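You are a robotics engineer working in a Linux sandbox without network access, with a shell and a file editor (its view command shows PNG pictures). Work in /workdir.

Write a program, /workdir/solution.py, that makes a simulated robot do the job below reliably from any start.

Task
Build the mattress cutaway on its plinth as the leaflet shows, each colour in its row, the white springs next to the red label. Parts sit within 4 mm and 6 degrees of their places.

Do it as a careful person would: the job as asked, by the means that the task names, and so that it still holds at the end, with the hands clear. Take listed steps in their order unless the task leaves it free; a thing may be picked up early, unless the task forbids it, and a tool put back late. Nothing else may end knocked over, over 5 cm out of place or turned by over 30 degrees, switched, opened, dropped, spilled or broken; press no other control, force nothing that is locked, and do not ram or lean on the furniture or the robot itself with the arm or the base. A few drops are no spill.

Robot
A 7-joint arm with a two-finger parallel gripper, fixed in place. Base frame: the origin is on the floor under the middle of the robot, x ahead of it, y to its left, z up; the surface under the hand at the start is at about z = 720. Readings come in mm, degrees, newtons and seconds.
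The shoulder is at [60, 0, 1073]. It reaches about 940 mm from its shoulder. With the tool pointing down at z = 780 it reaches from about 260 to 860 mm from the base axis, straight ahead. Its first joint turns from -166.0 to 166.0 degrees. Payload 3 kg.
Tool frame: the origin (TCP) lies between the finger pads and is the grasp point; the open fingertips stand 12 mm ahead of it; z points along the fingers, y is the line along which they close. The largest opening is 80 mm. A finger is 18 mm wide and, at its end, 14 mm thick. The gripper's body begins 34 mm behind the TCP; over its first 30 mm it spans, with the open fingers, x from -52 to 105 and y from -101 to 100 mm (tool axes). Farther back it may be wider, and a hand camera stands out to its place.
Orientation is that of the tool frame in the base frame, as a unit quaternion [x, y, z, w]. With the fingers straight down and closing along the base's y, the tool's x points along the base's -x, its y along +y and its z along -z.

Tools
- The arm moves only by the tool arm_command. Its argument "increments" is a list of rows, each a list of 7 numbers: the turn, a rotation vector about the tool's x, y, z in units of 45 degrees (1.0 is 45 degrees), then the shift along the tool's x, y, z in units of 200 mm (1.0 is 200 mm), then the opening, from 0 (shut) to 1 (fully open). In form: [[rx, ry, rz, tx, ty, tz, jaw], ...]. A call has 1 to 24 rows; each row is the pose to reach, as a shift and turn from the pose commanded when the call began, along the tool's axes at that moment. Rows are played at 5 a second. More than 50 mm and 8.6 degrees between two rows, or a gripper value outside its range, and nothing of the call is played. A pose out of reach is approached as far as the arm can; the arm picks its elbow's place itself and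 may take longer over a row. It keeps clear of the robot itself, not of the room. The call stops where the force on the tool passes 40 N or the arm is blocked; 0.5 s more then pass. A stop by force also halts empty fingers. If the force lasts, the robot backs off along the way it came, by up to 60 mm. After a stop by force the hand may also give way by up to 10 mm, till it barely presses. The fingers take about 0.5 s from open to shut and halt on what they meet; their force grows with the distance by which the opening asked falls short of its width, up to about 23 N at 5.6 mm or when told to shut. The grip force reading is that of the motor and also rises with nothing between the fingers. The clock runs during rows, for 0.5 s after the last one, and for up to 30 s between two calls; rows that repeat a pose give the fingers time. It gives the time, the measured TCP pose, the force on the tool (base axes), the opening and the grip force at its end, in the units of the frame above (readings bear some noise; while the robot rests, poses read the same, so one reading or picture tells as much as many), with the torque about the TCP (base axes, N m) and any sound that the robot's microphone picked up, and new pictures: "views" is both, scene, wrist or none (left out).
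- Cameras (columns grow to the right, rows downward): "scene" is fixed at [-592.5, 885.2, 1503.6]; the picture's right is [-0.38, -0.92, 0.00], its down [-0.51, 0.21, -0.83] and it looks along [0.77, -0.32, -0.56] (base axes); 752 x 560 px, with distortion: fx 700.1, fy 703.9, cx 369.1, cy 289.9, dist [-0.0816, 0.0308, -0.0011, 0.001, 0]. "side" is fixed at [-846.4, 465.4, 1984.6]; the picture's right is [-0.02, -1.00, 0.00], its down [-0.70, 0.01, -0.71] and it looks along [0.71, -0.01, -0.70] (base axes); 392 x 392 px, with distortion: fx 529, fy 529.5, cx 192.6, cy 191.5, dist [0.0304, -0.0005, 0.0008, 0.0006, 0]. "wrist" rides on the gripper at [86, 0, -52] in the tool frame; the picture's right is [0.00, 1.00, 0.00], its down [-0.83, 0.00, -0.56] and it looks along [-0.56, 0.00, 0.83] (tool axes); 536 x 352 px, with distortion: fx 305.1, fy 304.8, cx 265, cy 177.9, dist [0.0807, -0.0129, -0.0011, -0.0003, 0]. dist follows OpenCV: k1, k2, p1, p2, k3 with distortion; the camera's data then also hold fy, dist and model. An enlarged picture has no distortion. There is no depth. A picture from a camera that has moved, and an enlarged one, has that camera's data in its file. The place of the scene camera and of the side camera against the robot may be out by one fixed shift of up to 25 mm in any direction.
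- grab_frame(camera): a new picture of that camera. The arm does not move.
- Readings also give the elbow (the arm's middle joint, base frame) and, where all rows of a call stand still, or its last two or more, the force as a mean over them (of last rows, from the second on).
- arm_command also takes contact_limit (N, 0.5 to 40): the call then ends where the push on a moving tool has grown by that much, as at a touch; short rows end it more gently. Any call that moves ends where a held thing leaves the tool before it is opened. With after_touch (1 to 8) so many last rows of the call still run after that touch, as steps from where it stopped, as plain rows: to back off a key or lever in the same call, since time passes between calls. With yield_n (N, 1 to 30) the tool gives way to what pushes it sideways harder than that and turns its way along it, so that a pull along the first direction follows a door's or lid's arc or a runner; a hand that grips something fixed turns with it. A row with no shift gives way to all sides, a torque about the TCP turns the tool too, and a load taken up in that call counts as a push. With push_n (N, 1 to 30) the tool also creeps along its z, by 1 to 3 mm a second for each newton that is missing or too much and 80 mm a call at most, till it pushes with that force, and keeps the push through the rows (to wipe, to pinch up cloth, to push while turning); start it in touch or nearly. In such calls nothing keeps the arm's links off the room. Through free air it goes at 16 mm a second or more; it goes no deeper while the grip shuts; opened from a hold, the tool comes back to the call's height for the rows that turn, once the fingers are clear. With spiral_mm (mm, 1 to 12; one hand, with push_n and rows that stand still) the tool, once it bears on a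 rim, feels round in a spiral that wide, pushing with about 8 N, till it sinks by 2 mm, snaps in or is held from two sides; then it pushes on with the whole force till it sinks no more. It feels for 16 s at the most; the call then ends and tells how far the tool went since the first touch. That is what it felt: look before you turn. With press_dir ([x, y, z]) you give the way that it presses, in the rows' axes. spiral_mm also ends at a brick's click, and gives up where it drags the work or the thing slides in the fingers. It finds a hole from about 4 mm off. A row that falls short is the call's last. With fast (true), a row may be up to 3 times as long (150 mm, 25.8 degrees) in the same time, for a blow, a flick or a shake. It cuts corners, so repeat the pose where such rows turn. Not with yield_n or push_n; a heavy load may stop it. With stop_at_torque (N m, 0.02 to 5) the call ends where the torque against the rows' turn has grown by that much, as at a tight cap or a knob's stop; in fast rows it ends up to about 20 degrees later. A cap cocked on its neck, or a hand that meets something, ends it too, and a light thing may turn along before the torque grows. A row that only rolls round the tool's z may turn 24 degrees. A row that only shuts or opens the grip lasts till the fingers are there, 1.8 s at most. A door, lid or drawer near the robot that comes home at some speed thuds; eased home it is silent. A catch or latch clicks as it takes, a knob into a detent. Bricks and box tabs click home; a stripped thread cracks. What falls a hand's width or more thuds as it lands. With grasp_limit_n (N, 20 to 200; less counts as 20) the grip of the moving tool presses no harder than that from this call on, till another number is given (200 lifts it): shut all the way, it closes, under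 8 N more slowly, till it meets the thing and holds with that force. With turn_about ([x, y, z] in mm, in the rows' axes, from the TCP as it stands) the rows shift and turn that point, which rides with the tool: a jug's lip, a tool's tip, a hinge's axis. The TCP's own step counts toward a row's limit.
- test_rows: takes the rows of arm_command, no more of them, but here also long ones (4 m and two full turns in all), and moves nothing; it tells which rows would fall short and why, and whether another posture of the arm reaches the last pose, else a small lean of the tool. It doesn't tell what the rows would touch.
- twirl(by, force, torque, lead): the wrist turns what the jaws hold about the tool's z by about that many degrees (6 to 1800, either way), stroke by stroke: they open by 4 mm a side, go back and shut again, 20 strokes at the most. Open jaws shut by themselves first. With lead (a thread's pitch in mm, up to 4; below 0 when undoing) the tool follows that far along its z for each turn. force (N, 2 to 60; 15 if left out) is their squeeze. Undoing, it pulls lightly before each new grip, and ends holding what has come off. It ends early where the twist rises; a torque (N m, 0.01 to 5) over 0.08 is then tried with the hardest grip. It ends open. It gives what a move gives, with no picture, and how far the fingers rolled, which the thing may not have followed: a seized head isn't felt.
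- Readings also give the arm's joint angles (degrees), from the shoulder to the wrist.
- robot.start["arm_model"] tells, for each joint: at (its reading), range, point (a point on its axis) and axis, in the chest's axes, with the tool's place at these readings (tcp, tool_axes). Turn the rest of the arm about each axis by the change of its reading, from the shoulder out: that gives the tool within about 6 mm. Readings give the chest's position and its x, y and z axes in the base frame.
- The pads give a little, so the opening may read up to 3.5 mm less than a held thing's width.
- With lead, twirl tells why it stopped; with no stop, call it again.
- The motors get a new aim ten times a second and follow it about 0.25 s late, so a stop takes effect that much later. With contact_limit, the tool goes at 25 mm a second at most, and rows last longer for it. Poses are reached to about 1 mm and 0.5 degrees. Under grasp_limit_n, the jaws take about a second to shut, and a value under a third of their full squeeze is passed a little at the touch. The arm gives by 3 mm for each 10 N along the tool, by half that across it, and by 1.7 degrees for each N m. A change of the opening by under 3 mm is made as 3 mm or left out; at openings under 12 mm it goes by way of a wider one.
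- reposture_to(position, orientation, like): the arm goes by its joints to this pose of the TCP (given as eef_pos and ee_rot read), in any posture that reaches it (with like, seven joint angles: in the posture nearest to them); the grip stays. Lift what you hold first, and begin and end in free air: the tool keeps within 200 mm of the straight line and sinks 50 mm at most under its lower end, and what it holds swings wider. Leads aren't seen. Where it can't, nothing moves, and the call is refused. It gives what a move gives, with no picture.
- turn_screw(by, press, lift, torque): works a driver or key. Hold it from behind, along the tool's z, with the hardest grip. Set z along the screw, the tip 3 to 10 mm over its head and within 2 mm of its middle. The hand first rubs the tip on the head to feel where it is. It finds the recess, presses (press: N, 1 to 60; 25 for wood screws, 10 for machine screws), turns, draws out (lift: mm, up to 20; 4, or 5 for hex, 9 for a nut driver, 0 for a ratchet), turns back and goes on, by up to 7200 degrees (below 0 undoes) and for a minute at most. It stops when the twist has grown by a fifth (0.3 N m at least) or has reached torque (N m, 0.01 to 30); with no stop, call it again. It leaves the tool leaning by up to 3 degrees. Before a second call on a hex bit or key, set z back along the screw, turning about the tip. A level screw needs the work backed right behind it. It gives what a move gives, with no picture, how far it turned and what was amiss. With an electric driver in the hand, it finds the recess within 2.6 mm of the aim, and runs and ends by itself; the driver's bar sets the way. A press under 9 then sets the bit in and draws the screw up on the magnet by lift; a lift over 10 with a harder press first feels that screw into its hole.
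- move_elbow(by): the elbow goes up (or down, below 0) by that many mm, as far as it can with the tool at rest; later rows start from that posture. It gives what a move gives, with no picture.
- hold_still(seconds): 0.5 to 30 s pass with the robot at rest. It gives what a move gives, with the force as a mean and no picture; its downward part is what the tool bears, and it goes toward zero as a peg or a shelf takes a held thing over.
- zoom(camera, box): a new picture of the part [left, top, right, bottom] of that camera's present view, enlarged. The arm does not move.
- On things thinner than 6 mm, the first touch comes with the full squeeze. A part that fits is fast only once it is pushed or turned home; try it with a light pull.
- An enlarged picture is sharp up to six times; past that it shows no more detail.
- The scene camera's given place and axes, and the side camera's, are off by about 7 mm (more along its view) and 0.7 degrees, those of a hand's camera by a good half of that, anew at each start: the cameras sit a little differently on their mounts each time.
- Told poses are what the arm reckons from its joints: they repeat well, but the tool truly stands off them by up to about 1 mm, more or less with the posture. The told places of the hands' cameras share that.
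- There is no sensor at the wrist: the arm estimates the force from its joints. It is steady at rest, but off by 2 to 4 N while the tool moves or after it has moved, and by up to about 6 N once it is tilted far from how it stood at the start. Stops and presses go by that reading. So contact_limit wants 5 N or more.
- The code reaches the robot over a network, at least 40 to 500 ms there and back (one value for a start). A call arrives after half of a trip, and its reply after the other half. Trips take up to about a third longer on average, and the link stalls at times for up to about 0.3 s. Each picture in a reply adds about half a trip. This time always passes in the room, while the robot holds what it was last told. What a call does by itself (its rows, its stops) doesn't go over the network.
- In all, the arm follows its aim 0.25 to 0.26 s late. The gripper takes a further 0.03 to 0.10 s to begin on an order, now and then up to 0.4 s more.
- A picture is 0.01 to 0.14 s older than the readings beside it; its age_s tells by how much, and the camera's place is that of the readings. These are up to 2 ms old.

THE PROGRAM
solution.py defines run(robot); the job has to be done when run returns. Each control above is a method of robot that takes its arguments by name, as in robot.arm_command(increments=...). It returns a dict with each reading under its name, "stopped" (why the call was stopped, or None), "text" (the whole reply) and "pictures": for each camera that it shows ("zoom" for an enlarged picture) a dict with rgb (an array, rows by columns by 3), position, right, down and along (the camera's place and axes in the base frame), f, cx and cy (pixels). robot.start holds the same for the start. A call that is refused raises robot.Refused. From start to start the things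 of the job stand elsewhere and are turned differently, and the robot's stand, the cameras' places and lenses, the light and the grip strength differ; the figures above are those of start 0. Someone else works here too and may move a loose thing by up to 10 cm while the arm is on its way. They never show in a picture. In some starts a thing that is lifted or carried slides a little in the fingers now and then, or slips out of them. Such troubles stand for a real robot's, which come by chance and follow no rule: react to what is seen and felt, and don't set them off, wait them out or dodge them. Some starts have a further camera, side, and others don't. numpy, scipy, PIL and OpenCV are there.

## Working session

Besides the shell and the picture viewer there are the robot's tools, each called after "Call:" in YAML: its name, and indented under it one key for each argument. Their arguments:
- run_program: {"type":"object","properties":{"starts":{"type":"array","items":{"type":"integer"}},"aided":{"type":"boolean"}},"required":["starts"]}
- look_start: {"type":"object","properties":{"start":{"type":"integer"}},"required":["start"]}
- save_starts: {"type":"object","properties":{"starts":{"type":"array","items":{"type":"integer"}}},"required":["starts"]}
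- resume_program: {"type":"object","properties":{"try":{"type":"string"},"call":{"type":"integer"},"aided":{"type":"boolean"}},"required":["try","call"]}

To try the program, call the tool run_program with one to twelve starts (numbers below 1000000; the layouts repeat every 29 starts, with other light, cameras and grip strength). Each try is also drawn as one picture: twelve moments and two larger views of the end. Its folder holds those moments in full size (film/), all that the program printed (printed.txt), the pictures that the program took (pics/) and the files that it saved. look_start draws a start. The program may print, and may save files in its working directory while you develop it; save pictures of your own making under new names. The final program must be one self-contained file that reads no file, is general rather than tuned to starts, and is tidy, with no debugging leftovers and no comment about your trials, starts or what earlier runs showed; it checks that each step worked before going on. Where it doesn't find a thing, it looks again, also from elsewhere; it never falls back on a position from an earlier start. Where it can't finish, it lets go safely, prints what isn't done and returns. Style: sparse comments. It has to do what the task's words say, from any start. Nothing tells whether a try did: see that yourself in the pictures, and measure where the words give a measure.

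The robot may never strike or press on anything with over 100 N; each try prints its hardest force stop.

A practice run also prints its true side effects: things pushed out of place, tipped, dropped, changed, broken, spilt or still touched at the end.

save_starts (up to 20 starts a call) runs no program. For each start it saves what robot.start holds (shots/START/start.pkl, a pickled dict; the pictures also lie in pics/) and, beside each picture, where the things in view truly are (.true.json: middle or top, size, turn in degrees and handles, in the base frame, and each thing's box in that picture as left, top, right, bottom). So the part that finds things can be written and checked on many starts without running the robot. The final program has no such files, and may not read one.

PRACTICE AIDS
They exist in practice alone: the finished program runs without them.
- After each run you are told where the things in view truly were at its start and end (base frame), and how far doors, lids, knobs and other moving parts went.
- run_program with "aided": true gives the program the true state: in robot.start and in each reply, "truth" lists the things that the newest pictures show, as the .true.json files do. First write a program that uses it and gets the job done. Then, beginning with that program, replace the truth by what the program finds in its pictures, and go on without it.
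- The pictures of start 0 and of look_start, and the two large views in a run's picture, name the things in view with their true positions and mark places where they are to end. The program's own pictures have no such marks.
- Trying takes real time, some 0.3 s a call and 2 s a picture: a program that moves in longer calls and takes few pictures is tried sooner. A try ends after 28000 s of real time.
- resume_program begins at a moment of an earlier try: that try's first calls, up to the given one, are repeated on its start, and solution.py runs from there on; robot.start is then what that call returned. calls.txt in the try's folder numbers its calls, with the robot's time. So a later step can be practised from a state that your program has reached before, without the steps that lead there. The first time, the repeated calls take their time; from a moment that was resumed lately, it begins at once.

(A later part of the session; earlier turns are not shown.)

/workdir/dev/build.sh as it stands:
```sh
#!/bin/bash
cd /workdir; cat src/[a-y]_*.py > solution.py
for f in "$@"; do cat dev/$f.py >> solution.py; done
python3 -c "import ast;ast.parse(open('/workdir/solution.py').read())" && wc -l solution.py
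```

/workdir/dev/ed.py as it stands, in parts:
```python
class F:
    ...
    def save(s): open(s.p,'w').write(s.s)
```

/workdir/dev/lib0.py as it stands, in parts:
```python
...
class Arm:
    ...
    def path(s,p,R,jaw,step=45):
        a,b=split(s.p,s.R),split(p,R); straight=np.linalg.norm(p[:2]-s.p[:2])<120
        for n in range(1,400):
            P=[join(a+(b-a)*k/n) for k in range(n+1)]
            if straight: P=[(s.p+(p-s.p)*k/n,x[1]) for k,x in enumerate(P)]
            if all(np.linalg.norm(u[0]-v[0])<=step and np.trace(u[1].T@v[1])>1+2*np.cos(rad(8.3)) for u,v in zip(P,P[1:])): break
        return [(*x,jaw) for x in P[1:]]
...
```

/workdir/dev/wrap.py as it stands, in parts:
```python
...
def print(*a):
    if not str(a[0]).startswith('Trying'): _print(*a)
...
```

```bash
cd /workdir; cat src/a_geom.py src/b_vision.py
```

```text
"""Builds the mattress cutaway: rails, spring rows, foam strips, quilted panel. Units: mm, radians."""
from contextlib import suppress
from functools import cached_property
from itertools import product

import cv2
import numpy as np
from scipy.optimize import least_squares
from scipy.spatial.transform import Rotation

rad, deg, norm = np.radians, np.degrees, np.linalg.norm
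UP = np.array([0.0, 0.0, 1.0])
TABLE = 720.0
FLOOR = TABLE + 22.0
DECK = FLOOR + 85.0
PITCH = 54.0
SHOULDER = np.array([60.0, 0.0, 1073.0])
CAMERA = np.array([86.0, 0.0, -52.0])
SPRINGS = ("green", "blue", "white")
STRIPS = ("teal", "cream", "pink")


# ---------------------------------------------------------------- geometry

def unit(angle):
    return np.array([np.cos(angle), np.sin(angle), 0.0])


def turn(rotvec):
    return cv2.Rodrigues(np.array(rotvec, float))[0]


def wrap(angle, period=2 * np.pi):
    return (angle + period / 2) % period - period / 2


def heading(v):
    return np.arctan2(v[1], v[0])


def azimuth(p):
    return heading(p - SHOULDER)


def angle_between(A, B):
    return np.arccos(np.clip((np.trace(A.T @ B) - 1) / 2, -1, 1))


class Pose:
    def __init__(self, p=(0, 0, 0), R=np.eye(3)):
        self.p, self.R = np.array(p, float), np.array(R, float)

    def __call__(self, points):
        return np.asarray(points) @ self.R.T + self.p

    def __mul__(self, other):
        return Pose(self(other.p), self.R @ other.R)

    def __add__(self, shift):
        return Pose(self.p + shift, self.R)

    def local(self, points):
        return (np.asarray(points) - self.p) @ self.R

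    def inverse(self):
        return Pose(-self.p @ self.R, self.R.T)

    def nudged(self, step):
        return Pose(self.p + step[:3], turn(step[3:]) @ self.R)

    def at_height(self, z):
        return Pose([*self.p[:2], z], self.R)

    @property
    def yaw(self):
        return heading(self.R[:, 0])


def level(x, y, z, yaw=0.0):
    return Pose((x, y, z), turn(UP * yaw))


class Solid:
    """A box or an upright cylinder, with points along its edges and the normals of the faces that meet there."""

    def __init__(self, half, colour=None, at=Pose(), round_=False, rim=1.0):
        self.half, self.colour, self.at, self.round = np.array(half, float), colour, at, round_
        x, y, z = self.half
        if round_:
            ring = np.array([unit(a) * x for a in np.arange(36) * np.pi / 18])
        else:
            ring = np.array([[x, y, 0], [-x, y, 0], [-x, -y, 0], [x, -y, 0]])
        sides = np.roll(ring, -1, 0) - ring
        out = np.cross(sides, UP) / norm(sides, axis=1)[:, None]
        rows = []
        for i, corner in enumerate(ring):
            n = int(np.ceil(norm(sides[i]) / 5))
            for k in (np.arange(n) + 0.5) / n:
                for s in (1, -1):
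                    rows.append([(corner + sides[i] * k) * rim + UP * s * z, sides[i] / norm(sides[i]), out[i], UP * s])
            n = int(2 * z / 5)
            for k in (np.arange(n) + 0.5) / max(n, 1):
                rows.append([corner + UP * z * (2 * k - 1), UP, out[i], out[i - 1]])
        self.points, self.along, self.face_a, self.face_b = np.array(rows).transpose(1, 0, 2)

    def outline(self, eye):
        """Points, directions and outward normals of the silhouette seen from eye, in the owner's frame."""
        ray = self.at.local(eye) - self.points
        keep = ((ray * self.face_a).sum(1) > 0) != ((ray * self.face_b).sum(1) > 0)
        out = np.cross(ray[keep], self.along[keep])
        out *= np.sign((out * self.points[keep]).sum(1))[:, None] / norm(out, axis=1)[:, None]
        return self.at(self.points[keep]), self.along[keep] @ self.at.R.T, out @ self.at.R.T

    def distance(self, points):
        q = self.at.local(points)
        if self.round:
            d = np.stack([np.hypot(q[..., 0], q[..., 1]), np.abs(q[..., 2])], -1) - self.half[1:]
        else:
            d = np.abs(q) - self.half
        return norm(np.maximum(d, 0), axis=-1) + np.minimum(d.max(-1), 0)

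    def hides(self, points, eye, pad):
        start = self.at.local(points)
        ray = self.at.local(eye) - start + 1e-9
        half = self.half + pad
        a, b = (-half - start) / ray, (half - start) / ray
        enter, leave = np.maximum(np.minimum(a, b).max(1), 0), np.maximum(a, b).min(1)
        hit = leave > enter
        if self.round:
            t = -(start[:, :2] * ray[:, :2]).sum(1) / (ray[:, :2] ** 2).sum(1)
            t = np.minimum(np.maximum(t, enter), leave)
            hit &= norm(start[:, :2] + t[:, None] * ray[:, :2], axis=1) < half[0]
        return hit


SLOPE = turn([rad(60.0), 0, 0])
# The first solid is the body; those with a colour are what the camera looks for.
SHAPES = {
    "rail": [Solid((78, 12, 42.5), "yellow", rim=0.99)],
    "panel": [Solid((107, 53, 7.5)), Solid((102.9, 50, 0.5), "white", Pose((0, 0, 6))),
              Solid((16, 3, 11), "dark", Pose((0, 0, 18.5)))],
    "plinth": [Solid((124.7, 95.8, 8), "wood"), Solid((114.2, 84.9, 8), "grey", Pose((0, 0, 16)))],
    "finger": [Solid((11, 20, 30), "dark")],
    "leaflet": [Solid((210, 95, 1), None, Pose((0, 95, 0))),
                Solid((210, 149, 1), "paper", Pose(SLOPE @ [0, 149, 1], SLOPE))],
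    **{c: [Solid((23.2, 23.2, 42.5), c, round_=True, rim=0.915)] for c in SPRINGS},
    **{c: [Solid((107, 26, 11), c, rim=0.99)] for c in STRIPS},
}
STOCK = {"rail": 2, "green": 3, "blue": 3, "white": 3, "teal": 1, "cream": 1, "pink": 1, "panel": 1}


class Thing:
    def __init__(self, kind, pose):
        self.kind, self.pose, self.solids = kind, pose, SHAPES[kind]
        self.half = self.solids[0].half
        self.colour = next(s.colour for s in self.solids if s.colour)

    def moved(self, pose):
        return Thing(self.kind, pose)

    @property
    def fallen(self):
        return bool(abs(self.pose.R[2, 2]) < 0.9)

    def distance(self, points):
        q = self.pose.local(points)
        return np.min([s.distance(q) for s in self.solids], 0)

    def top_rim(self):
        points = self.solids[0].points
        return points[points[:, 2] >= self.half[2]]

    def skin(self):
        return self.pose(np.vstack([s.at(s.points) for s in self.solids]))


# ---------------------------------------------------------------- vision

def step(x):
    return np.clip(0.5 + x / 2, 0, 1)


def sample(image, uv):
    flat = np.ascontiguousarray(uv, np.float32).reshape(-1, 1, 2)
    parts = [cv2.remap(image, flat[i:i + 30000], None, cv2.INTER_LINEAR, borderMode=cv2.BORDER_REPLICATE)
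             for i in range(0, len(flat), 30000)]
    return np.concatenate(parts).reshape(uv.shape[:-1] + image.shape[2:])


def to_lab(rgb):
    return cv2.cvtColor((rgb / np.maximum(rgb.max(2, keepdims=True), 255)).astype(np.float32), cv2.COLOR_RGB2Lab)


def band(x, middle, half, softness):
    return step((half - np.abs(x - middle)) / softness)


def neutral(L, a, b):
    return band(a, 0, 7, 2) * step((7 - b) / 2.5) * step((b + 5.5 + 0.05 * L) / 2.5)


def bluish(L, a, b):
    return step((-b - 3 - 0.08 * L) / 2) * band(a, -1, 6, 2)


def blue(L, a, b):
    return step((-b - 13.5 - 0.14 * L) / 3) * step((a + 12) / 3)


# Each colour as a lit top face shows it in a balanced picture, and a test of Lab values for it that gives 0 to 1.
COLOURS = {
    "bench": ((100, 118, 140), lambda L, a, b: bluish(L, a, b) * (1 - blue(L, a, b))),
    "green": ((119, 173, 131), lambda L, a, b: step((-a - 7 - 0.17 * L) / 3) * step((b - 2) / 3) * step((35 - b) / 4)),
    "blue": ((115, 152, 202), blue),
    "white": ((210, 212, 216), lambda L, a, b: neutral(L, a, b) * step((L - 49) / 17)),
    "grey": ((111, 111, 116), lambda L, a, b: neutral(L, a, b) * step((78 - L) / 10)),
    "paper": ((195, 196, 192), lambda L, a, b: band(a, 0, 8, 2) * band(b, 4, 14, 3) * step((L - 56) / 10)),
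    "yellow": ((213, 202, 97), lambda L, a, b: step((b - 2 * np.maximum(a, 0) - 13 - 0.2 * L) / 4)),
    "teal": ((106, 182, 185), lambda L, a, b: step((-a - 4 - 0.1 * L) / 3) * step((-b - 0.5) / 3)),
    "pink": ((215, 176, 190), lambda L, a, b: step((a - 7) / 2.5) * step((11 - b) / 4)),
    "cream": ((213, 208, 180), lambda L, a, b: band(b, 16.6, 11.8, 3) * band(a, -2.5, 7.5, 2) * step((L - 40) / 20)),
    "wood": ((151, 123, 87), lambda L, a, b: step((a - 1.5) / 2) * step((b - 6) / 4)),
    "red": ((152, 69, 66), lambda L, a, b: step((a - 19) / 5) * step((b - 5) / 4)),
    "dark": ((85, 91, 111), lambda L, a, b: step((58 - L) / 15)),
}


class Optics:
    """What is learned about a camera: its shift, turn and scale on the mount, and its colour balance."""

    def __init__(self):
        self.mount, self.gain = np.zeros(7), np.ones(3)

    def balance(self, views, points):
        """Takes the blue bench top, which most of these points lie on, as the reference colour."""
        samples = [sample(cv2.blur(v.picture["rgb"], (5, 5)), v.project(points[v.shows(points)])) for v in views]
        rgb = np.vstack(samples) + 1.0
        blueness = np.log(rgb[:, 2] / rgb[:, 0])
        bench = np.median(rgb[np.abs(blueness - np.percentile(blueness, 88) + 0.04) < 0.08], 0)
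        tint = np.log(rgb / bench)
        self.gain = COLOURS["bench"][0] / np.median(rgb[(np.ptp(tint, axis=1) < 0.12) & (np.abs(tint[:, 1]) < 0.45)], 0)


class View:
    def __init__(self, picture, optics, hand=()):
        self.picture, self.optics, self.masks = picture, optics, {}
        axes = np.array([picture["right"], picture["down"], picture["along"]]).T
        self.told = Pose(picture["position"], Rotation.from_matrix(axes).as_matrix())
        self.size = np.array(picture["rgb"].shape[1::-1])
        clear = np.ones(self.size[::-1], np.uint8)
        for thing in hand:
            cv2.fillConvexPoly(clear, cv2.convexHull(self.project(thing.skin()).astype(np.int32)), 0)
        self.clear = cv2.erode(clear, np.ones((9, 9)), borderValue=0)

    @cached_property
    def raw(self):
        return cv2.GaussianBlur(self.picture["rgb"].astype(np.float32), (0, 0), 0.8)

    @cached_property
    def lab(self):
        return to_lab(np.minimum(self.raw * self.optics.gain, 255 * self.optics.gain.min()))

    def camera(self, mount=None):
        mount = self.optics.mount if mount is None else mount
        return self.told * Pose(mount[:3], turn(mount[3:6]))

    def project(self, points, mount=None):
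        mount = self.optics.mount if mount is None else mount
        q, c = self.camera(mount).local(points) * [1, 1, 1 - mount[6]], self.picture
        depth = np.maximum(q[..., 2], 1e-3)
        x, y = np.clip(q[..., 0] / depth, -1.5, 1.5), np.clip(q[..., 1] / depth, -1.5, 1.5)
        k1, k2, p1, p2, k3 = c.get("dist", np.zeros(5))
        r = x * x + y * y
        g = 1 + r * (k1 + r * (k2 + r * k3))
        x, y = x * g + 2 * p1 * x * y + p2 * (r + 2 * x * x), y * g + 2 * p2 * x * y + p1 * (r + 2 * y * y)
        return np.stack([c["f"] * x + c["cx"], c.get("fy", c["f"]) * y + c["cy"]], -1)

    def unblocked(self, uv):
        u, v = np.moveaxis(np.clip(uv + 0.5, 0, self.size - 1).astype(int), -1, 0)
        return self.clear[v, u] > 0

    def shows(self, points, things=(), pad=1.5):
        seen, eye = self.unblocked(self.project(points)), self.camera().p
        for thing in things:
            for solid in thing.solids:
                seen &= ~solid.hides(thing.pose.local(points), thing.pose.local(eye), pad)
        return seen

    def glance(self, colour, points):
        """A colour's strength at these points, and which of them the picture takes in."""
        uv = self.project(points)
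        return sample(self.mask(colour), uv), self.unblocked(uv)

    def mask(self, colour):
        """How much each pixel looks like a colour; burnt-out channels are filled in as that colour has them."""
        if colour not in self.masks:
            paint, test = COLOURS[colour]
            burnt, ratio = self.raw > 246, self.raw * self.optics.gain / paint
            light = np.where(burnt.all(2), ratio.max(2), np.where(burnt, 0, ratio).max(2))
            restored = to_lab(np.maximum(ratio, burnt * light[..., None]) * paint)
            brightest = 1.7 if colour == "yellow" else 1.25
            filled = test(*cv2.split(restored)) * burnt.any(2) * step((brightest - light) / 0.15)
            self.masks[colour] = np.maximum(test(*cv2.split(self.lab)), filled).astype(np.float32)
        return self.masks[colour]


class Edges:
    """Where a view shows the outline of a thing, searched within reach (mm) of where its pose puts it."""

    def __init__(self, view, thing, others, reach):
        self.view, self.expected = view, 0
        eye, found = view.camera().p, []
        for solid in thing.solids:
            if solid.colour is None:
                continue
            points, along, out = solid.outline(thing.pose.local(eye))
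            seen = view.shows(thing.pose(points), others)
            for other in thing.solids:
                if other is not solid and other.colour:
                    seen &= ~other.hides(points + out, thing.pose.local(eye), -0.5)
            if seen.any():
                self.expected += seen.sum()
                found.append(self.search(thing.pose, points[seen], along[seen], out[seen], solid.colour, reach))
        empty = [np.zeros((0, 3)), np.zeros((0, 2)), np.zeros((0, 2)), np.zeros(0)]
        self.points, self.normals, self.pixels, self.scale = [np.concatenate(x) for x in zip(empty, *found)]

    def search(self, pose, points, along, out, colour, reach):
        view = self.view
        uv = view.project(pose(points))
        tangent = view.project(pose(points + along)) - uv
        tangent /= norm(tangent, axis=1)[:, None] + 1e-9
        normal = tangent[:, ::-1] * [1, -1]
        scale = ((view.project(pose(points + out)) - uv) * normal).sum(1)
        normal, scale = normal * np.sign(scale)[:, None], np.abs(scale) + 1e-6
        span = np.maximum(reach * scale, 2.0)
        t = np.arange(-np.ceil(span.max()) - 4, np.ceil(span.max()) + 4.1, 0.5)
        line = uv[:, None] + t[:, None] * normal[:, None]
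        lab = sum(sample(view.lab, line + k * tangent[:, None]) for k in (-1.5, 0, 1.5)) / 3 * [0.7, 1, 1]
        mask = sample(view.mask(colour), line)
        slope = norm(lab[:, 8:-4] - lab[:, 4:-8], axis=2)
        inside, outside = np.maximum(mask[:, :-12], mask[:, 2:-10]), mask[:, 12:]
        t = t[6:-6]
        merit = np.sqrt(slope) * inside * (1 - 0.7 * outside) * (1 - 0.4 * (t / span[:, None]) ** 2)
        merit[np.abs(t) > span[:, None]] = 0
        rows, best = np.arange(len(uv)), merit.argmax(1)
        good = merit[rows, best] > 0.5
        for _ in range(3):
            best = np.clip(best, 1, len(t) - 2)
            best += np.argmax([slope[rows, best + k] for k in (-1, 0, 1)], 0) - 1
        best = np.clip(best, 1, len(t) - 2)
        left, mid, right = (slope[rows, best + k] for k in (-1, 0, 1))
        good &= (mid >= left) & (mid >= right) & (mid > 2.5)
        offset = t[best] + 0.25 * (right - left) / np.maximum(2 * mid - left - right, 1e-6)
        return points[good], normal[good], (uv + offset[:, None] * normal)[good], scale[good]

    def errors(self, pose, mount=None):
        """Distances (mm) from the outline at this pose out to the edges that were found."""
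        return ((self.pixels - self.view.project(pose(self.points), mount)) * self.normals).sum(1) / self.scale


FLAT = np.eye(6)[[0, 1, 5]] * [1, 1, 1, 0.01, 0.01, 0.01]
FREE = np.eye(6) * [1, 1, 1, 0.01, 0.01, 0.01]


def fit(thing, views, others, reaches=(8, 4, 2), freedom=FLAT):
    """Fits a thing's outline. Gives its pose, the share of the outline that agrees, and how many points do."""
    pose = thing.pose
    for reach in reaches:
        edges = [Edges(v, thing.moved(pose), others, reach) for v in views]
        if sum(len(e.points) for e in edges) < 8:
            return pose, 0.0, 0

        def errors(x):
            return np.concatenate([e.errors(pose.nudged(x @ freedom)) for e in edges] + [x * 0.1])

        x = least_squares(errors, np.zeros(len(freedom)), loss="cauchy", f_scale=0.2 + reach / 5, max_nfev=15).x
        pose = pose.nudged(x @ freedom)
    agree = sum((np.abs(e.errors(pose)) < 1.2 + 0.7 / e.scale).sum() for e in edges)
    return pose, agree / sum(e.expected for e in edges), agree


def calibrate(plinth, views, others):
    """Fits the camera's mount together with the plinth, seen from several sides; gives the share that agrees."""
    optics, spread = views[0].optics, np.array([5, 5, 8, 0.01, 0.01, 0.01, 0.008])
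    for reach in (14, 8, 5, 3, 2):
        edges = [Edges(v, plinth, others, reach) for v in views]
        soft = 0.2 + reach / 6

        def errors(x):
            pose, mount = plinth.pose.nudged(x[:3] @ FLAT), x[3:] * spread
            e = np.concatenate([e.errors(pose, mount) * np.minimum(e.scale, 1) for e in edges])
            return np.r_[np.sign(e) * soft * np.sqrt(np.log1p((e / soft) ** 2)), x[3:]]

        x = least_squares(errors, np.r_[0, 0, 0, optics.mount / spread], max_nfev=20).x
        plinth.pose, optics.mount = plinth.pose.nudged(x[:3] @ FLAT), x[3:] * spread
    return sum((np.abs(e.errors(plinth.pose) * e.scale) < 1.5).sum() for e in edges) / sum(e.expected for e in edges)
```

```bash
cd /workdir; cat > dev/sheet.py <<'E'
import sys,glob,os
from PIL import Image, ImageDraw
run,a,b=sys.argv[1],int(sys.argv[2]),int(sys.argv[3])
cols=int(sys.argv[4]) if len(sys.argv)>4 else 4
fs=[f for f in sorted(glob.glob(f'/workdir/runs/{run}/pics/*_wrist.png')) if a<=int(os.path.basename(f)[:3])<=b]
w,h=400,263
S=Image.new('RGB',(cols*w,-(-len(fs)//cols)*h))
for i,f in enumerate(fs):
    im=Image.open(f).resize((w,h)); ImageDraw.Draw(im).text((4,4),os.path.basename(f)[:3],fill='red')
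    S.paste(im,(i%cols*w,i//cols*h))
S.save('/workdir/dev/sheet.png'); print(len(fs))
E
python3 dev/sheet.py 026_start261 240 332
```

```text
23
```

View /workdir/dev/sheet.png

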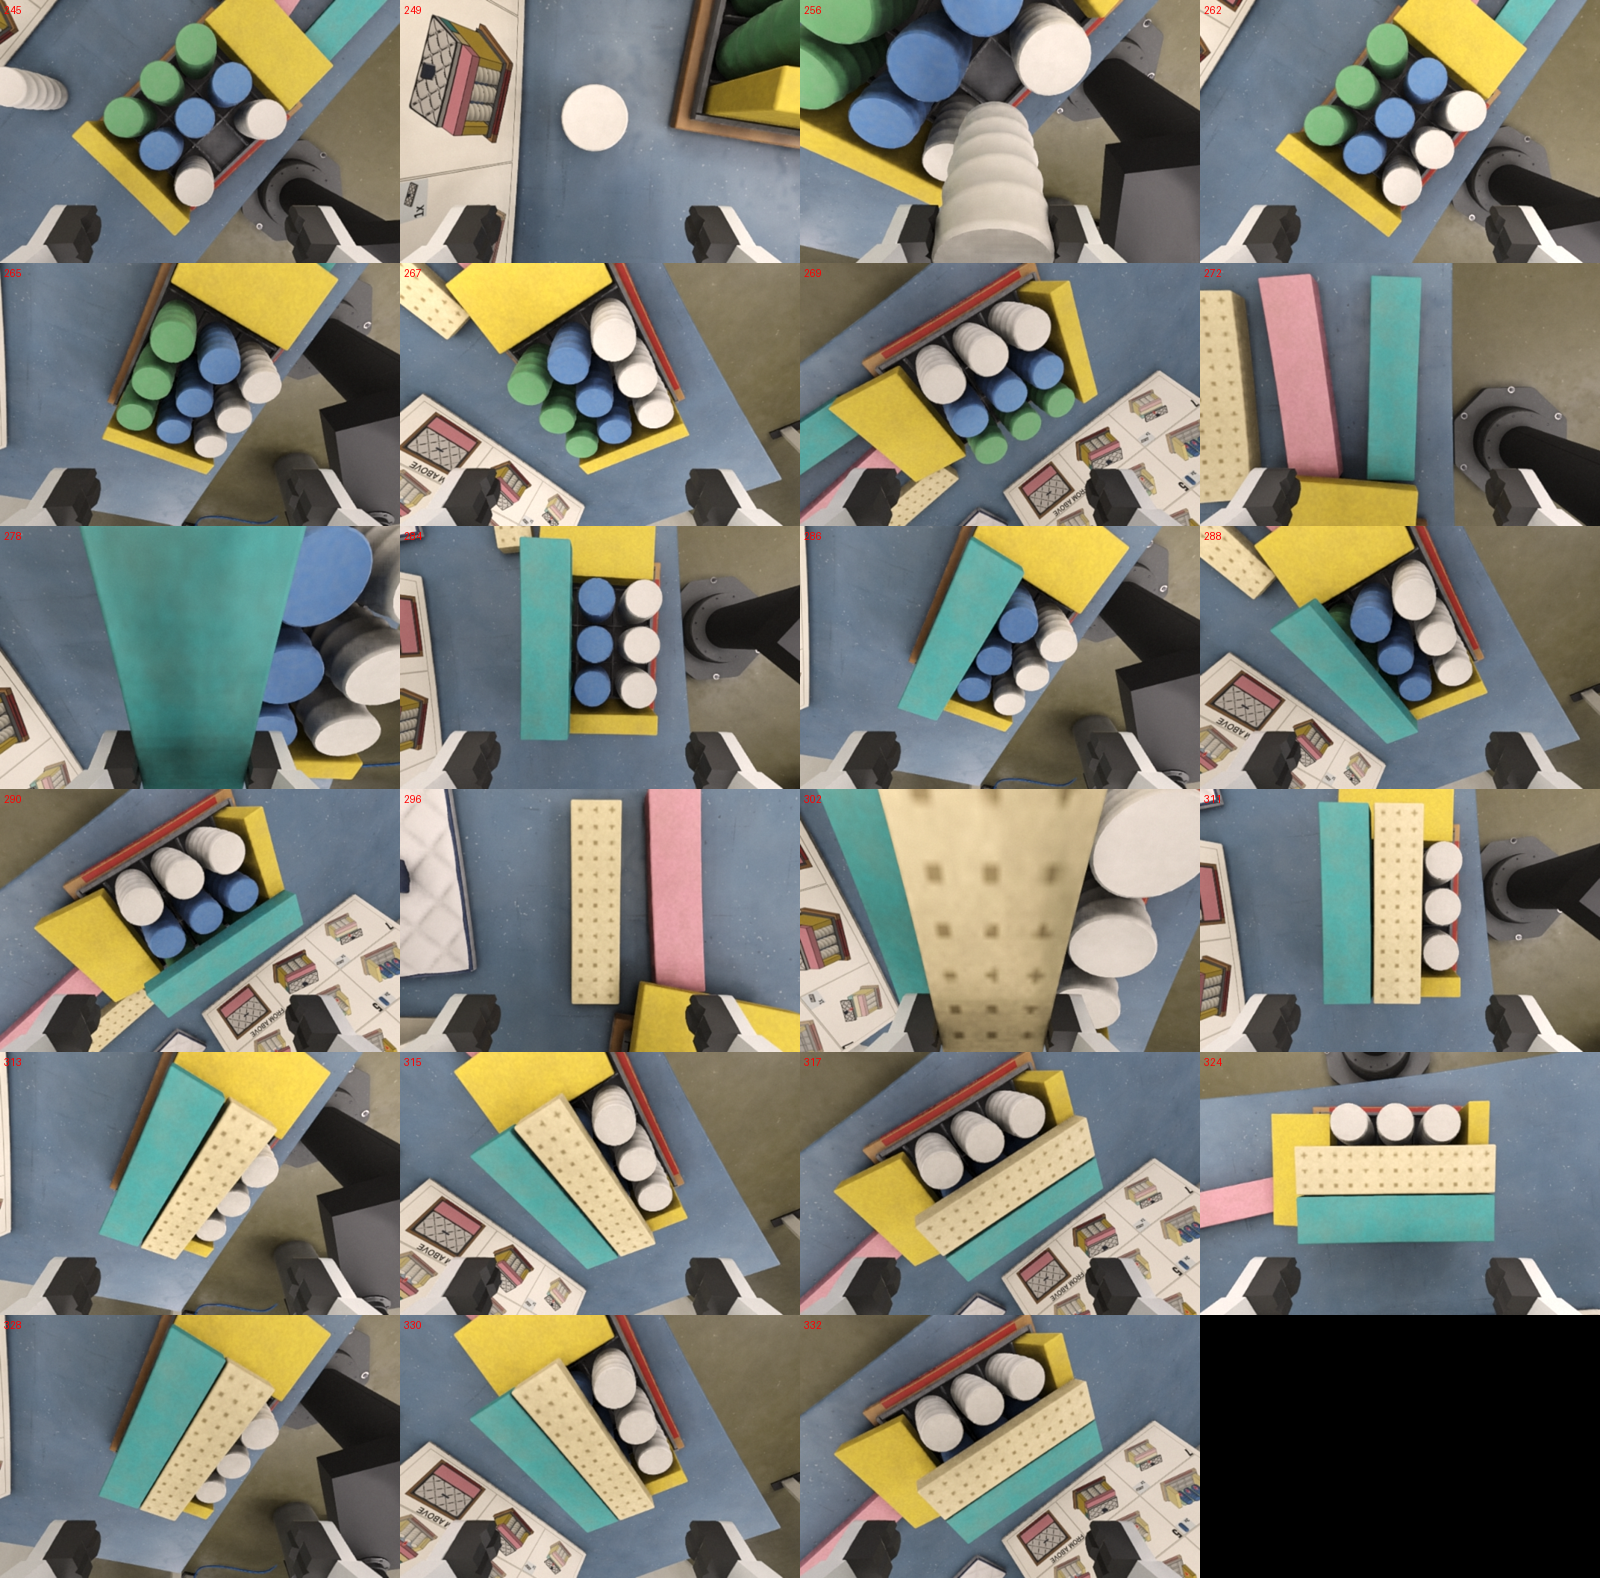

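```bash
cd /workdir; ls runs/026_start261/pics | grep png | tr '\n' ' '; python3 dev/sheet.py 026_start261 45 150 5
```

```text
000_scene.png 000_side.png 000_wrist.png 005_wrist.png 008_wrist.png 010_wrist.png 013_wrist.png 015_wrist.png 018_wrist.png 021_wrist.png 023_wrist.png 026_wrist.png 028_wrist.png 031_wrist.png 033_wrist.png 036_wrist.png 038_wrist.png 041_wrist.png 049_wrist.png 057_wrist.png 061_wrist.png 071_wrist.png 078_wrist.png 081_wrist.png 088_wrist.png 095_wrist.png 098_wrist.png 105_wrist.png 112_wrist.png 117_wrist.png 124_wrist.png 131_wrist.png 133_wrist.png 139_wrist.png 146_wrist.png 148_wrist.png 155_wrist.png 163_wrist.png 168_wrist.png 175_wrist.png 181_wrist.png 188_wrist.png 195_wrist.png 197_wrist.png 208_wrist.png 210_wrist.png 212_wrist.png 215_wrist.png 221_wrist.png 228_wrist.png 230_wrist.png 236_wrist.png 245_wrist.png 249_wrist.png 256_wrist.png 262_wrist.png 265_wrist.png 267_wrist.png 269_wrist.png 272_wrist.png 278_wrist.png 284_wrist.png 286_wrist.png 288_wrist.png 290_wrist.png 296_wrist.png 302_wrist.png 311_wrist.png 313_wrist.png 315_wrist.png 317_wrist.png 324_wrist.png 328_wrist.png 330_wrist.png 332_wrist.png 337_wrist.png 344_wrist.png 352_wrist.png 354_wrist.png 356_wrist.png 358_wrist.png 364_wrist.png 376_wrist.png 378_wrist.png 381_wrist.png 384_wrist.png 391_wrist.png 398_wrist.png 401_wrist.png 403_wrist.png 405_wrist.png 18
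```

View /workdir/dev/sheet.png

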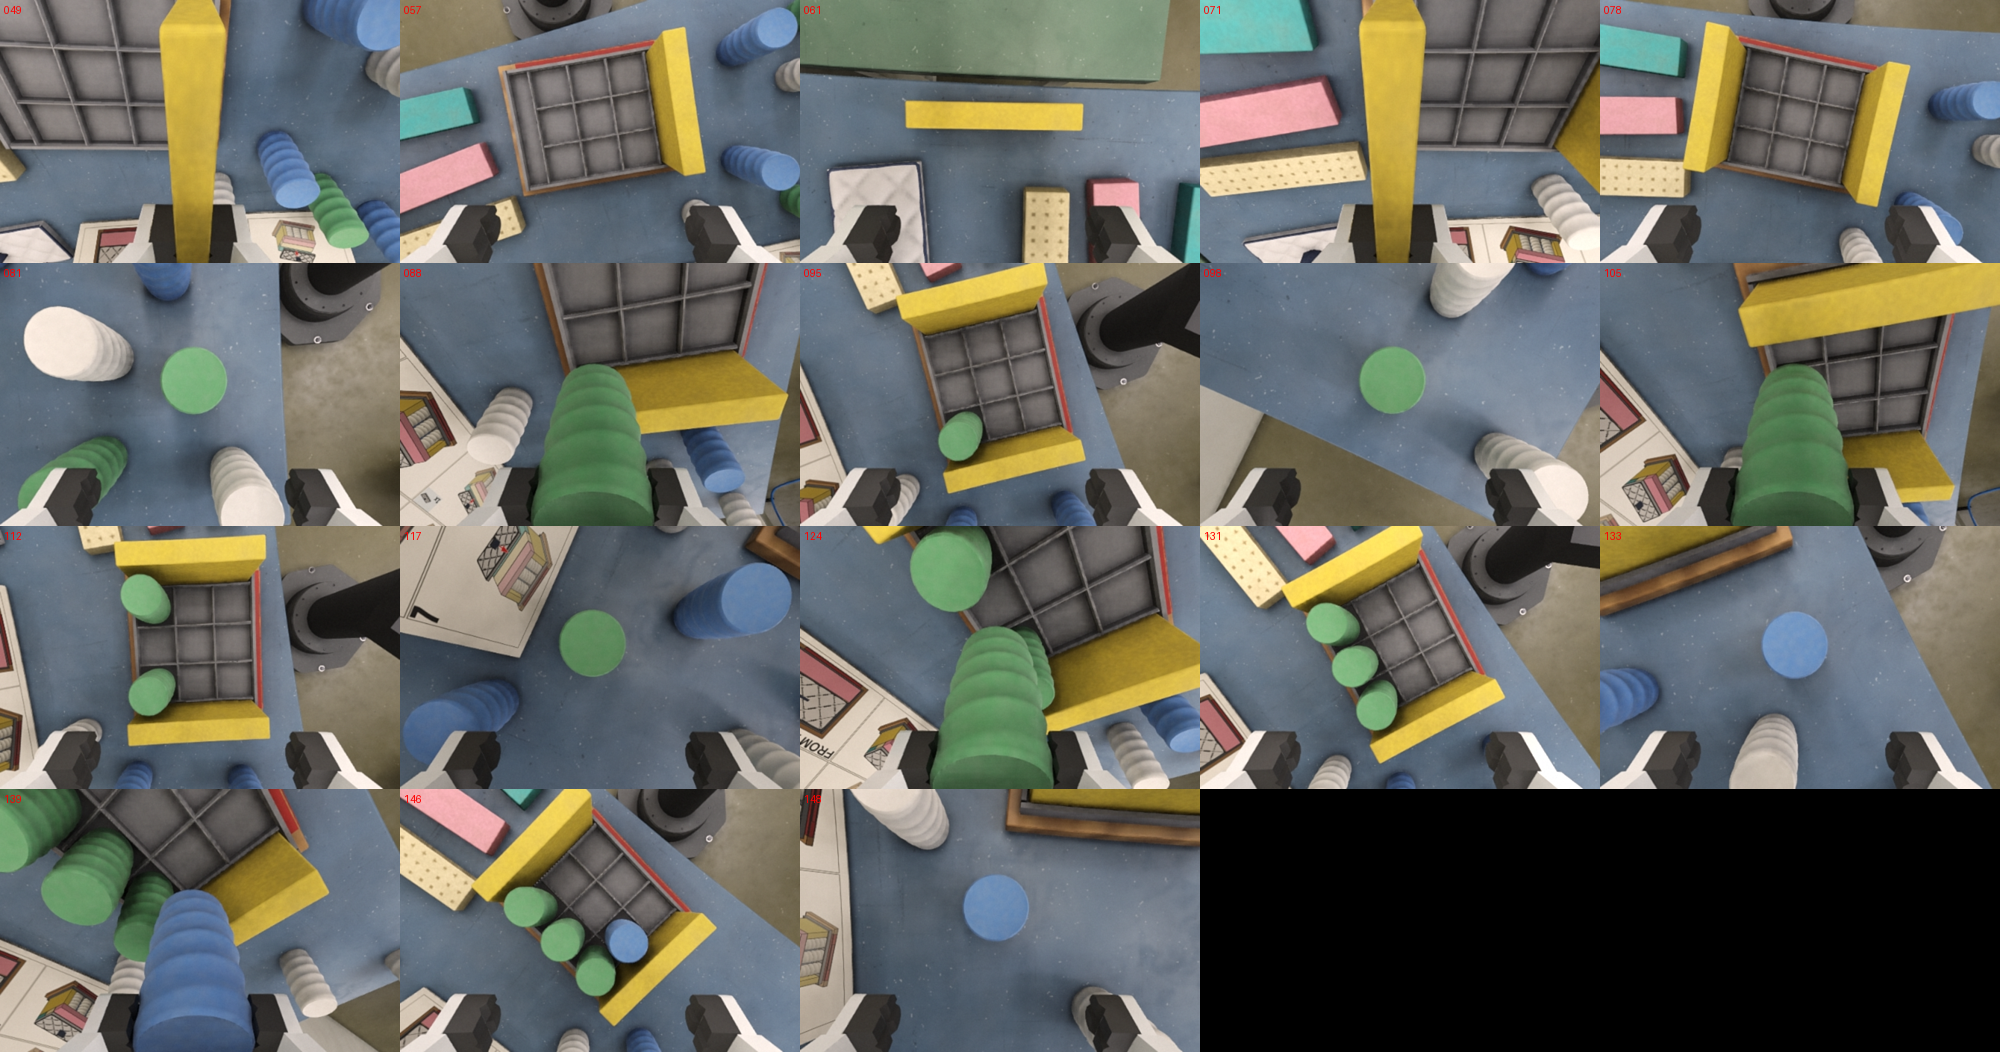

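```bash
cd /workdir; python3 dev/sheet.py 026_start261 150 245 4; sed -n 140,215p runs/026_start261/calls.txt | tr '\n' ';'
```

```text
17
140 351.8 s arm_command;141 352.9 s arm_command;142 358.9 s arm_command;143 359.8 s arm_command;144 364.1 s arm_command;145 366.0 s arm_command;146 367.1 s arm_command;147 369.1 s arm_command;148 374.9 s arm_command;149 375.7 s arm_command;150 379.9 s arm_command;151 381.9 s arm_command;152 383.0 s arm_command;153 389.2 s arm_command;154 391.2 s arm_command;155 392.1 s arm_command;156 396.1 s arm_command;157 399.0 s arm_command;158 400.0 s arm_command;159 402.1 s arm_command;160 405.6 s arm_command;161 406.6 s arm_command;162 411.9 s arm_command;163 412.8 s arm_command;164 415.5 s arm_command;165 417.5 s arm_command;166 418.6 s arm_command;167 423.7 s arm_command;168 424.8 s arm_command;169 425.8 s arm_command;170 426.9 s arm_command;171 428.8 s arm_command;172 432.5 s arm_command;173 433.4 s arm_command;174 437.1 s arm_command;175 437.9 s arm_command;176 442.6 s arm_command;177 443.4 s arm_command;178 450.4 s arm_command;179 451.2 s arm_command;180 454.0 s arm_command;181 456.1 s arm_command;182 457.1 s arm_command;183 463.3 s arm_command;184 464.1 s arm_command;185 465.0 s arm_command;186 469.0 s arm_command;187 471.8 s arm_command;188 472.9 s arm_command;189 475.0 s arm_command;190 478.5 s arm_command;191 479.4 s arm_command;192 483.8 s arm_command;193 484.6 s arm_command;194 487.5 s arm_command;195 489.6 s arm_command;196 490.7 s arm_command;197 496.9 s arm_command;198 498.8 s arm_command;199 499.6 s arm_command;200 503.6 s arm_command;201 504.8 s arm_command;202 505.9 s arm_command;203 508.7 s arm_command;204 509.8 s arm_command;205 511.8 s arm_command;206 515.4 s arm_command;207 516.3 s arm_command;208 520.3 s arm_command;209 524.9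 s reposture_to;210 528.4 s arm_command;211 529.3 s arm_command;212 532.5 s arm_command;213 534.6 s arm_command;214 535.7 s arm_command;215 542.2 s arm_command;
```

View /workdir/dev/sheet.png

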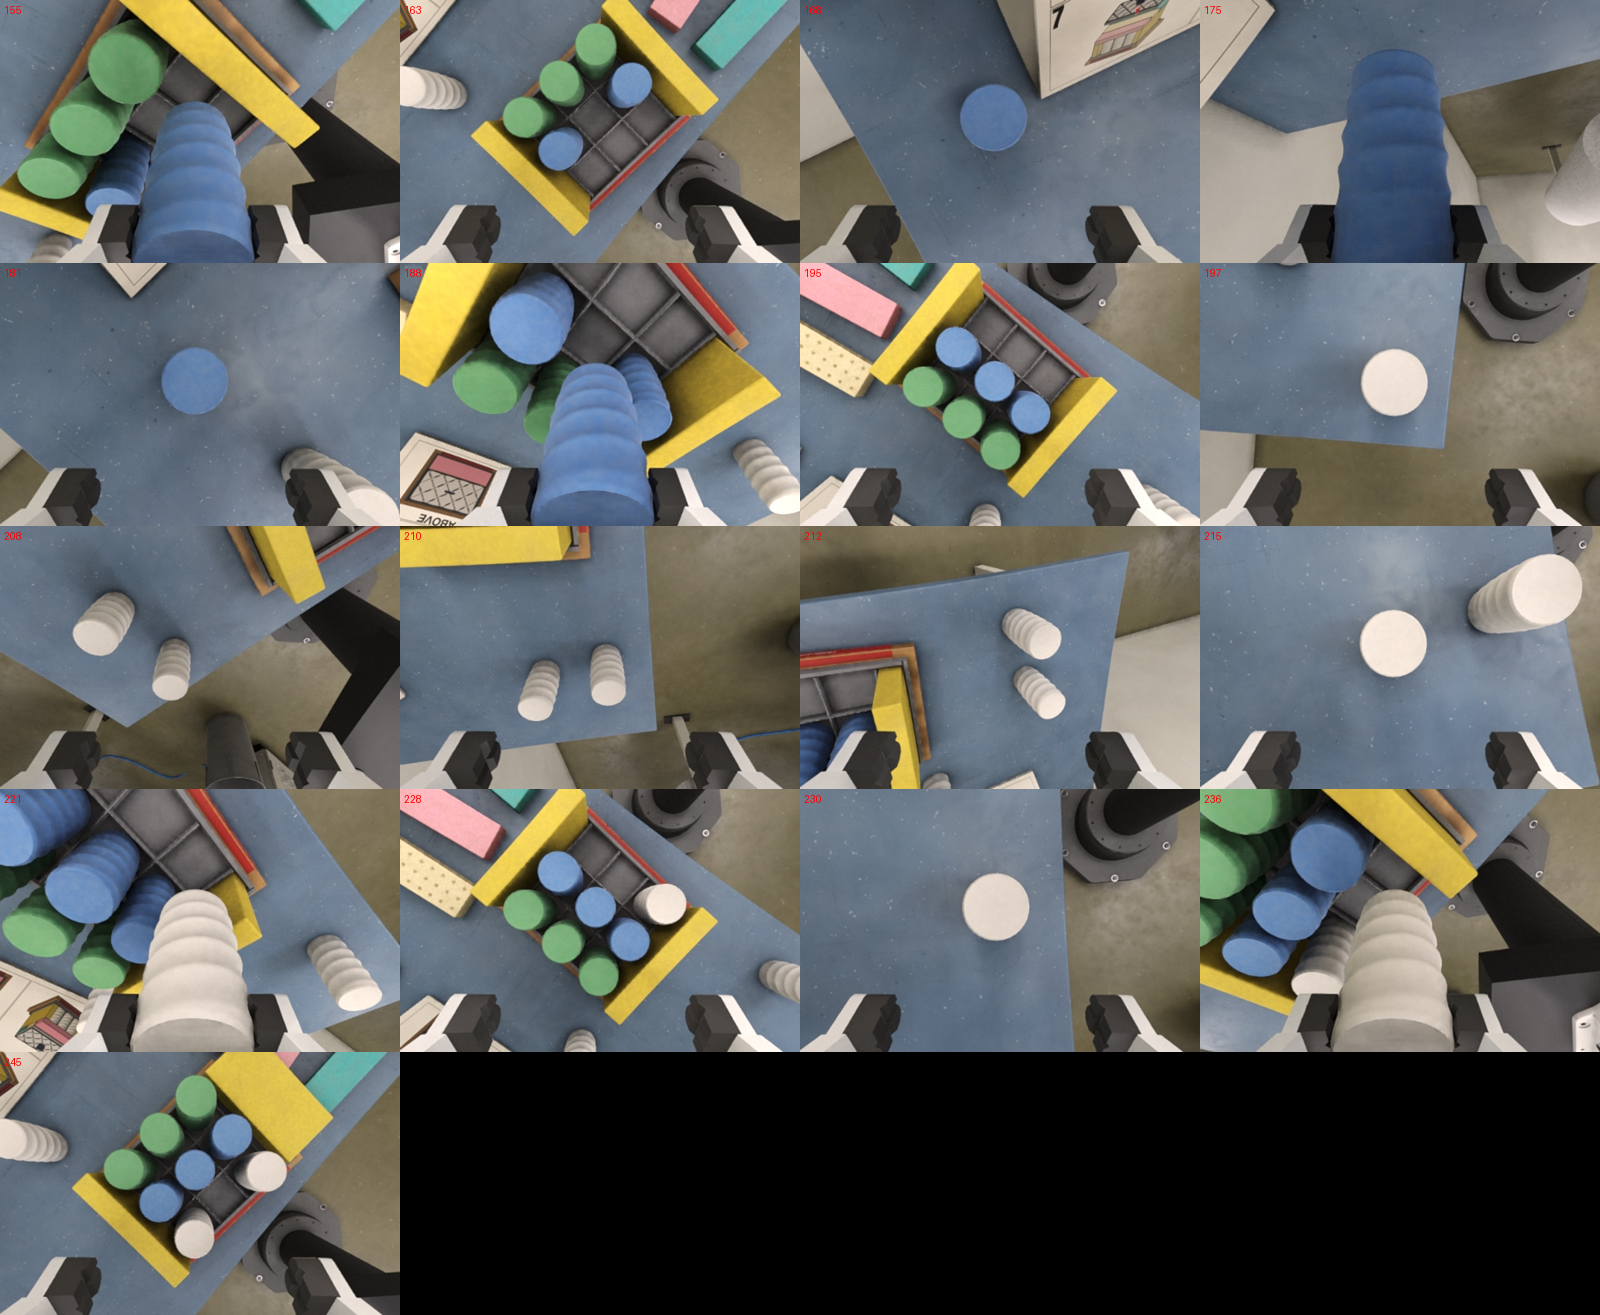

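```bash
cd /workdir; cp -r src dev/src_v19; cat dev/wrap.py; cat dev/rec.py; cat dev/sum.sh; dev/build.sh wrap
```

```text
# ---- dev recorder
import pickle as _pk, time as _tm, traceback as _tb
np.set_printoptions(precision=1, suppress=True, linewidth=200)
_LOG, _OUT = [], []
def _say(*a):
    _OUT.append(' '.join(str(x) for x in a))
def _strip(r):
    r = dict(r); r['pictures'] = {k: {a: b for a, b in v.items() if a != 'rgb'} for k, v in r.get('pictures', {}).items()}
    return r
class _Rec:
    def __init__(s, r):
        s._r = r; s.start = r.start; s.Refused = r.Refused; s.truth = r.start.get('truth'); s.t = 0; _LOG.append(('start', {}, _strip(r.start)))
    def __getattr__(s, n):
        def call(**k):
            r = getattr(s._r, n)(**k); _LOG.append((n, k, _strip(r))); s.t = r.get('time_s', s.t)
            if r.get('pictures'): s.truth = r.get('truth')
            if r.get('stopped') and 'as was asked' not in r['stopped']: _say('  STOP call', len(_LOG) - 1, r['stopped'])
            if 'ound' in r.get('text', '') or 'thud' in r.get('text', ''): _say('  SOUND call', len(_LOG) - 1, [l for l in r['text'].split('\n') if 'ound' in l or 'thud' in l])
            return r
        return call
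_AG, _GAPS = [0], []
_cal = calibrate
def calibrate(*a):
    _AG[0] = _cal(*a); return _AG[0]
_NAME = dict(rail='rail', panel='panel', plinth='plinth', green='spring', blue='spring', white='spring', teal='strip', cream='strip', pink='strip')
def _true(job, kind, p):
    L = [t for t in job.arm.robot.truth or [] if _NAME[kind] in t['name']]
    if not L: return None
    t = min(L, key=lambda t: norm(np.array(t['centre'][:2]) - p[:2]))
    return np.array([*t['centre'][:2], np.mean(t['foot_top_z'])]) - UP * 11 * (kind == 'panel'), rad(t['yaw'] + 90 * (kind == 'rail')), t['tilt']
def _off(pose, frame, kind, t):
    if t is None: return '?'
    return '%s y%.1f t%d' % ((t[0] - pose.p) @ frame.R, 0 if kind in SPRINGS else deg(wrap(t[1] - pose.yaw, np.pi)), t[2])
def _hook(cls, name, after, before=None):
    f = getattr(cls, name)
    def g(self, *a, **k):
        pre = before(self, *a, **k) if before else None
        r = f(self, *a, **k); after(self, pre, r, *a, **k); return r
    setattr(cls, name, g)
def _surveyed(j, pre, r):
    s = j.scene; pl = s.plinth.pose
    j.true_plinth = _true(j, 'plinth', pl.p)
    _say('survey c%d' % len(_LOG), 'parts', len(s.parts), 'mount', j.arm.optics.mount * [1, 1, 1, 57, 57, 57, 100], 'plinth', _off(pl, pl, 'plinth', j.true_plinth), 'bench', s.bench_half, 'agree %.2f' % _AG[0], 'gain', j.arm.optics.gain * 10)
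def _picked(j, pre, r, part, *a, **k):
    _say('pick c%d t%d' % (len(_LOG) - 1, j.arm.robot.t), part.kind, 'err', _off(part.pose, part.pose, part.kind, _true(j, part.kind, part.pose.p)), 'w', j.arm.width, j.arm.reply['finger_force'], 'st', np.round(deg(stance(j.arm.pose))), 'str %d el %d' % (stretch(j.arm.pose), j.arm.reply['elbow'][2]))
def _seat(j, tool, target):
    _GAPS.clear()
    h = j.arm.pose * j.scene.held.pose; t = _true(j, target.kind, h.p); pl = j.scene.plinth.pose
    j.slide = '?' if t is None else '%s t%d' % (np.round((t[0] - h.p) @ j.arm.pose.R), t[2] - round(deg(np.arccos(min(1, h.R[2, 2])))))
def _seated(j, pre, r, tool, target):
    _say('  put c%d' % (len(_LOG) - 1), target.kind, 'aside' if target.pose.p[2] < 775 else '', 'inhand', j.slide, 'gap', _GAPS, 'tip', np.round(deg((tool * j.scene.held.pose).R[:, 2] @ j.scene.plinth.pose.R)[:2]))
def _report(j, i):
    pl = j.scene.plinth.pose; want = j.place(i).pose; kind = PLACES[i][0]; t = _true(j, kind, want.p); tp = j.true_plinth = _true(j, 'plinth', pl.p) or j.true_plinth
    if tp is None: return '?'
    return _off(level(*tp[0][:2], pl.p[2], pl.yaw + wrap(tp[1] - pl.yaw, np.pi)) * pl.inverse() * want, pl, kind, t)
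def _inspected(j, pre, r):
    if not pre: return
    i = max(pre); lost = [k for k in pre if k not in j.placed]
    _say('    insp c%d' % (len(_LOG) - 1), i, 'seen', (j.placed[i].pose.p - j.place(i).pose.p)[:2] @ j.scene.plinth.pose.R[:2, :2] if i in j.placed else '-', 'TRUE', _report(j, i), ('UNPLACED %s' % lost) if lost else '')
def _nudged(j, pre, r, i): _say('    NUDGE c%d' % (len(_LOG) - 1), i, pre, r)
def _searched(j, pre, r, views): _say('  SEARCH c%d' % (len(_LOG) - 1), 'lacks', [k for k in STOCK if j.scene.lacks(k)], 'new', [(p.kind, np.round(p.pose.p), round(deg(np.arccos(min(1, abs(p.pose.R[2, 2]))))), _off(p.pose, Pose(), p.kind, _true(j, p.kind, p.pose.p))) for p in j.scene.parts if p not in pre])
_hook(Job, 'survey', _surveyed); _hook(Job, 'pick', _picked); _hook(Job, 'seat', _seated, _seat); _hook(Job, 'inspect', _inspected, lambda j: list(j.placed))
_hook(Job, 'nudge', _nudged, lambda j, i: (j.offset(i)[0][:2], round(deg(j.offset(i)[1]), 1), _report(j, i))); _hook(Job, 'search', _searched, lambda j, v: list(j.scene.parts))
_hook(Job, 'lower', lambda j, pre, r, *a: _GAPS.append(float(round(r, 1))))
def _tracked(j, pre, r, views):
    pl = j.scene.plinth; pose, share, n = fit(pl, views, j.scene.others(pl), (6, 3, 2)); t = _true(j, 'plinth', pl.pose.p)
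    _say('    plinth c%d' % (len(_LOG) - 1), 'fit-old', (pose.p - pre.p)[:2], 'y%.2f' % deg(pose.yaw - pre.yaw), 'share %.2f n %d' % (share, n), 'MOVED' * (pl.pose is not pre), 'true-model', _off(pl.pose, pl.pose, 'plinth', t))
_hook(Job, 'track_plinth', _tracked, lambda j, v: j.scene.plinth.pose)
def _followed(s, pre, r, parts, views):
    for p, at in pre.items():
        if p not in s.parts or norm(p.pose.p - at) > 6: _say('  FOLLOW c%d' % (len(_LOG) - 1), p.kind, np.round(at), '->', np.round(p.pose.p) if p in s.parts else 'gone')
    for p in s.parts:
        if p not in pre: _say('  FOLLOW c%d' % (len(_LOG) - 1), 'new', p.kind, np.round(p.pose.p))
_hook(Scene, 'follow', _followed, lambda s, parts, views: {p: p.pose.p for p in s.parts})
_step = Job.step
def _step2(j):
    try: _step(j)
    except Trouble: raise
    except Exception: _say('EXCEPTION', _tb.format_exc()); raise
Job.step = _step2
_init = Trouble.__init__
def _trouble(self, *a):
    _say('  TROUBLE c%d' % (len(_LOG) - 1), *a, _GAPS if 'go down' in a[0] else ''); _init(self, *a)
_print = print
def print(*a):
    if not str(a[0]).startswith('Trying'): _print(*a)
Trouble.__init__ = _trouble
_run = run
def run(robot):
    rec, t0 = _Rec(robot), _tm.process_time()
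    try:
        _run(rec)
    except Exception:
        _say(_tb.format_exc()); print(_tb.format_exc()[-120:])
    finally:
        if type(robot).__name__ != 'Replay':
            if rec.truth is not None:
                for cam in robot.start['pictures']: rec.grab_frame(camera=cam)
            _pk.dump(_LOG, open('rec.pkl', 'wb')); open('dev.txt', 'w').write('\n'.join(_OUT) + '\n')
        print('calls', len(_LOG), 'robot s %d' % rec.t, 'cpu %d' % (_tm.process_time() - t0))
import pickle,sys,glob,numpy as np
def load(r):
    d=glob.glob(f'/workdir/runs/{r}*')[0]; return d,pickle.load(open(d+'/rec.pkl','rb'))
if __name__=='__main__':
    d,L=load(sys.argv[1])
    for i in range(int(sys.argv[2]),min(len(L),int(sys.argv[3])+1)):
        n,k,r=L[i]; print(i,len(k.get('increments',[])),{a:b for a,b in k.items() if a!='increments'} or '',r.get('time_s'),r.get('eef_pos'),'F',r.get('ft_force'),'w',r.get('width'),r.get('finger_force'),'q',np.round(r.get('joint angles',[])).astype(int).tolist(),(r.get('stopped') or '')[:70])
#!/bin/bash
cd /workdir; for d in runs/$1_*; do echo "== $d"; grep -v "^pick\|put c.*gap \[[-0-9.]*\] \|insp c.*t0 $\|plinth c.*[0-9]  true-model\|STOP.*held thing left" $d/dev.txt | cut -c1-170 | head -${2:-16}; done
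1574 solution.py
```

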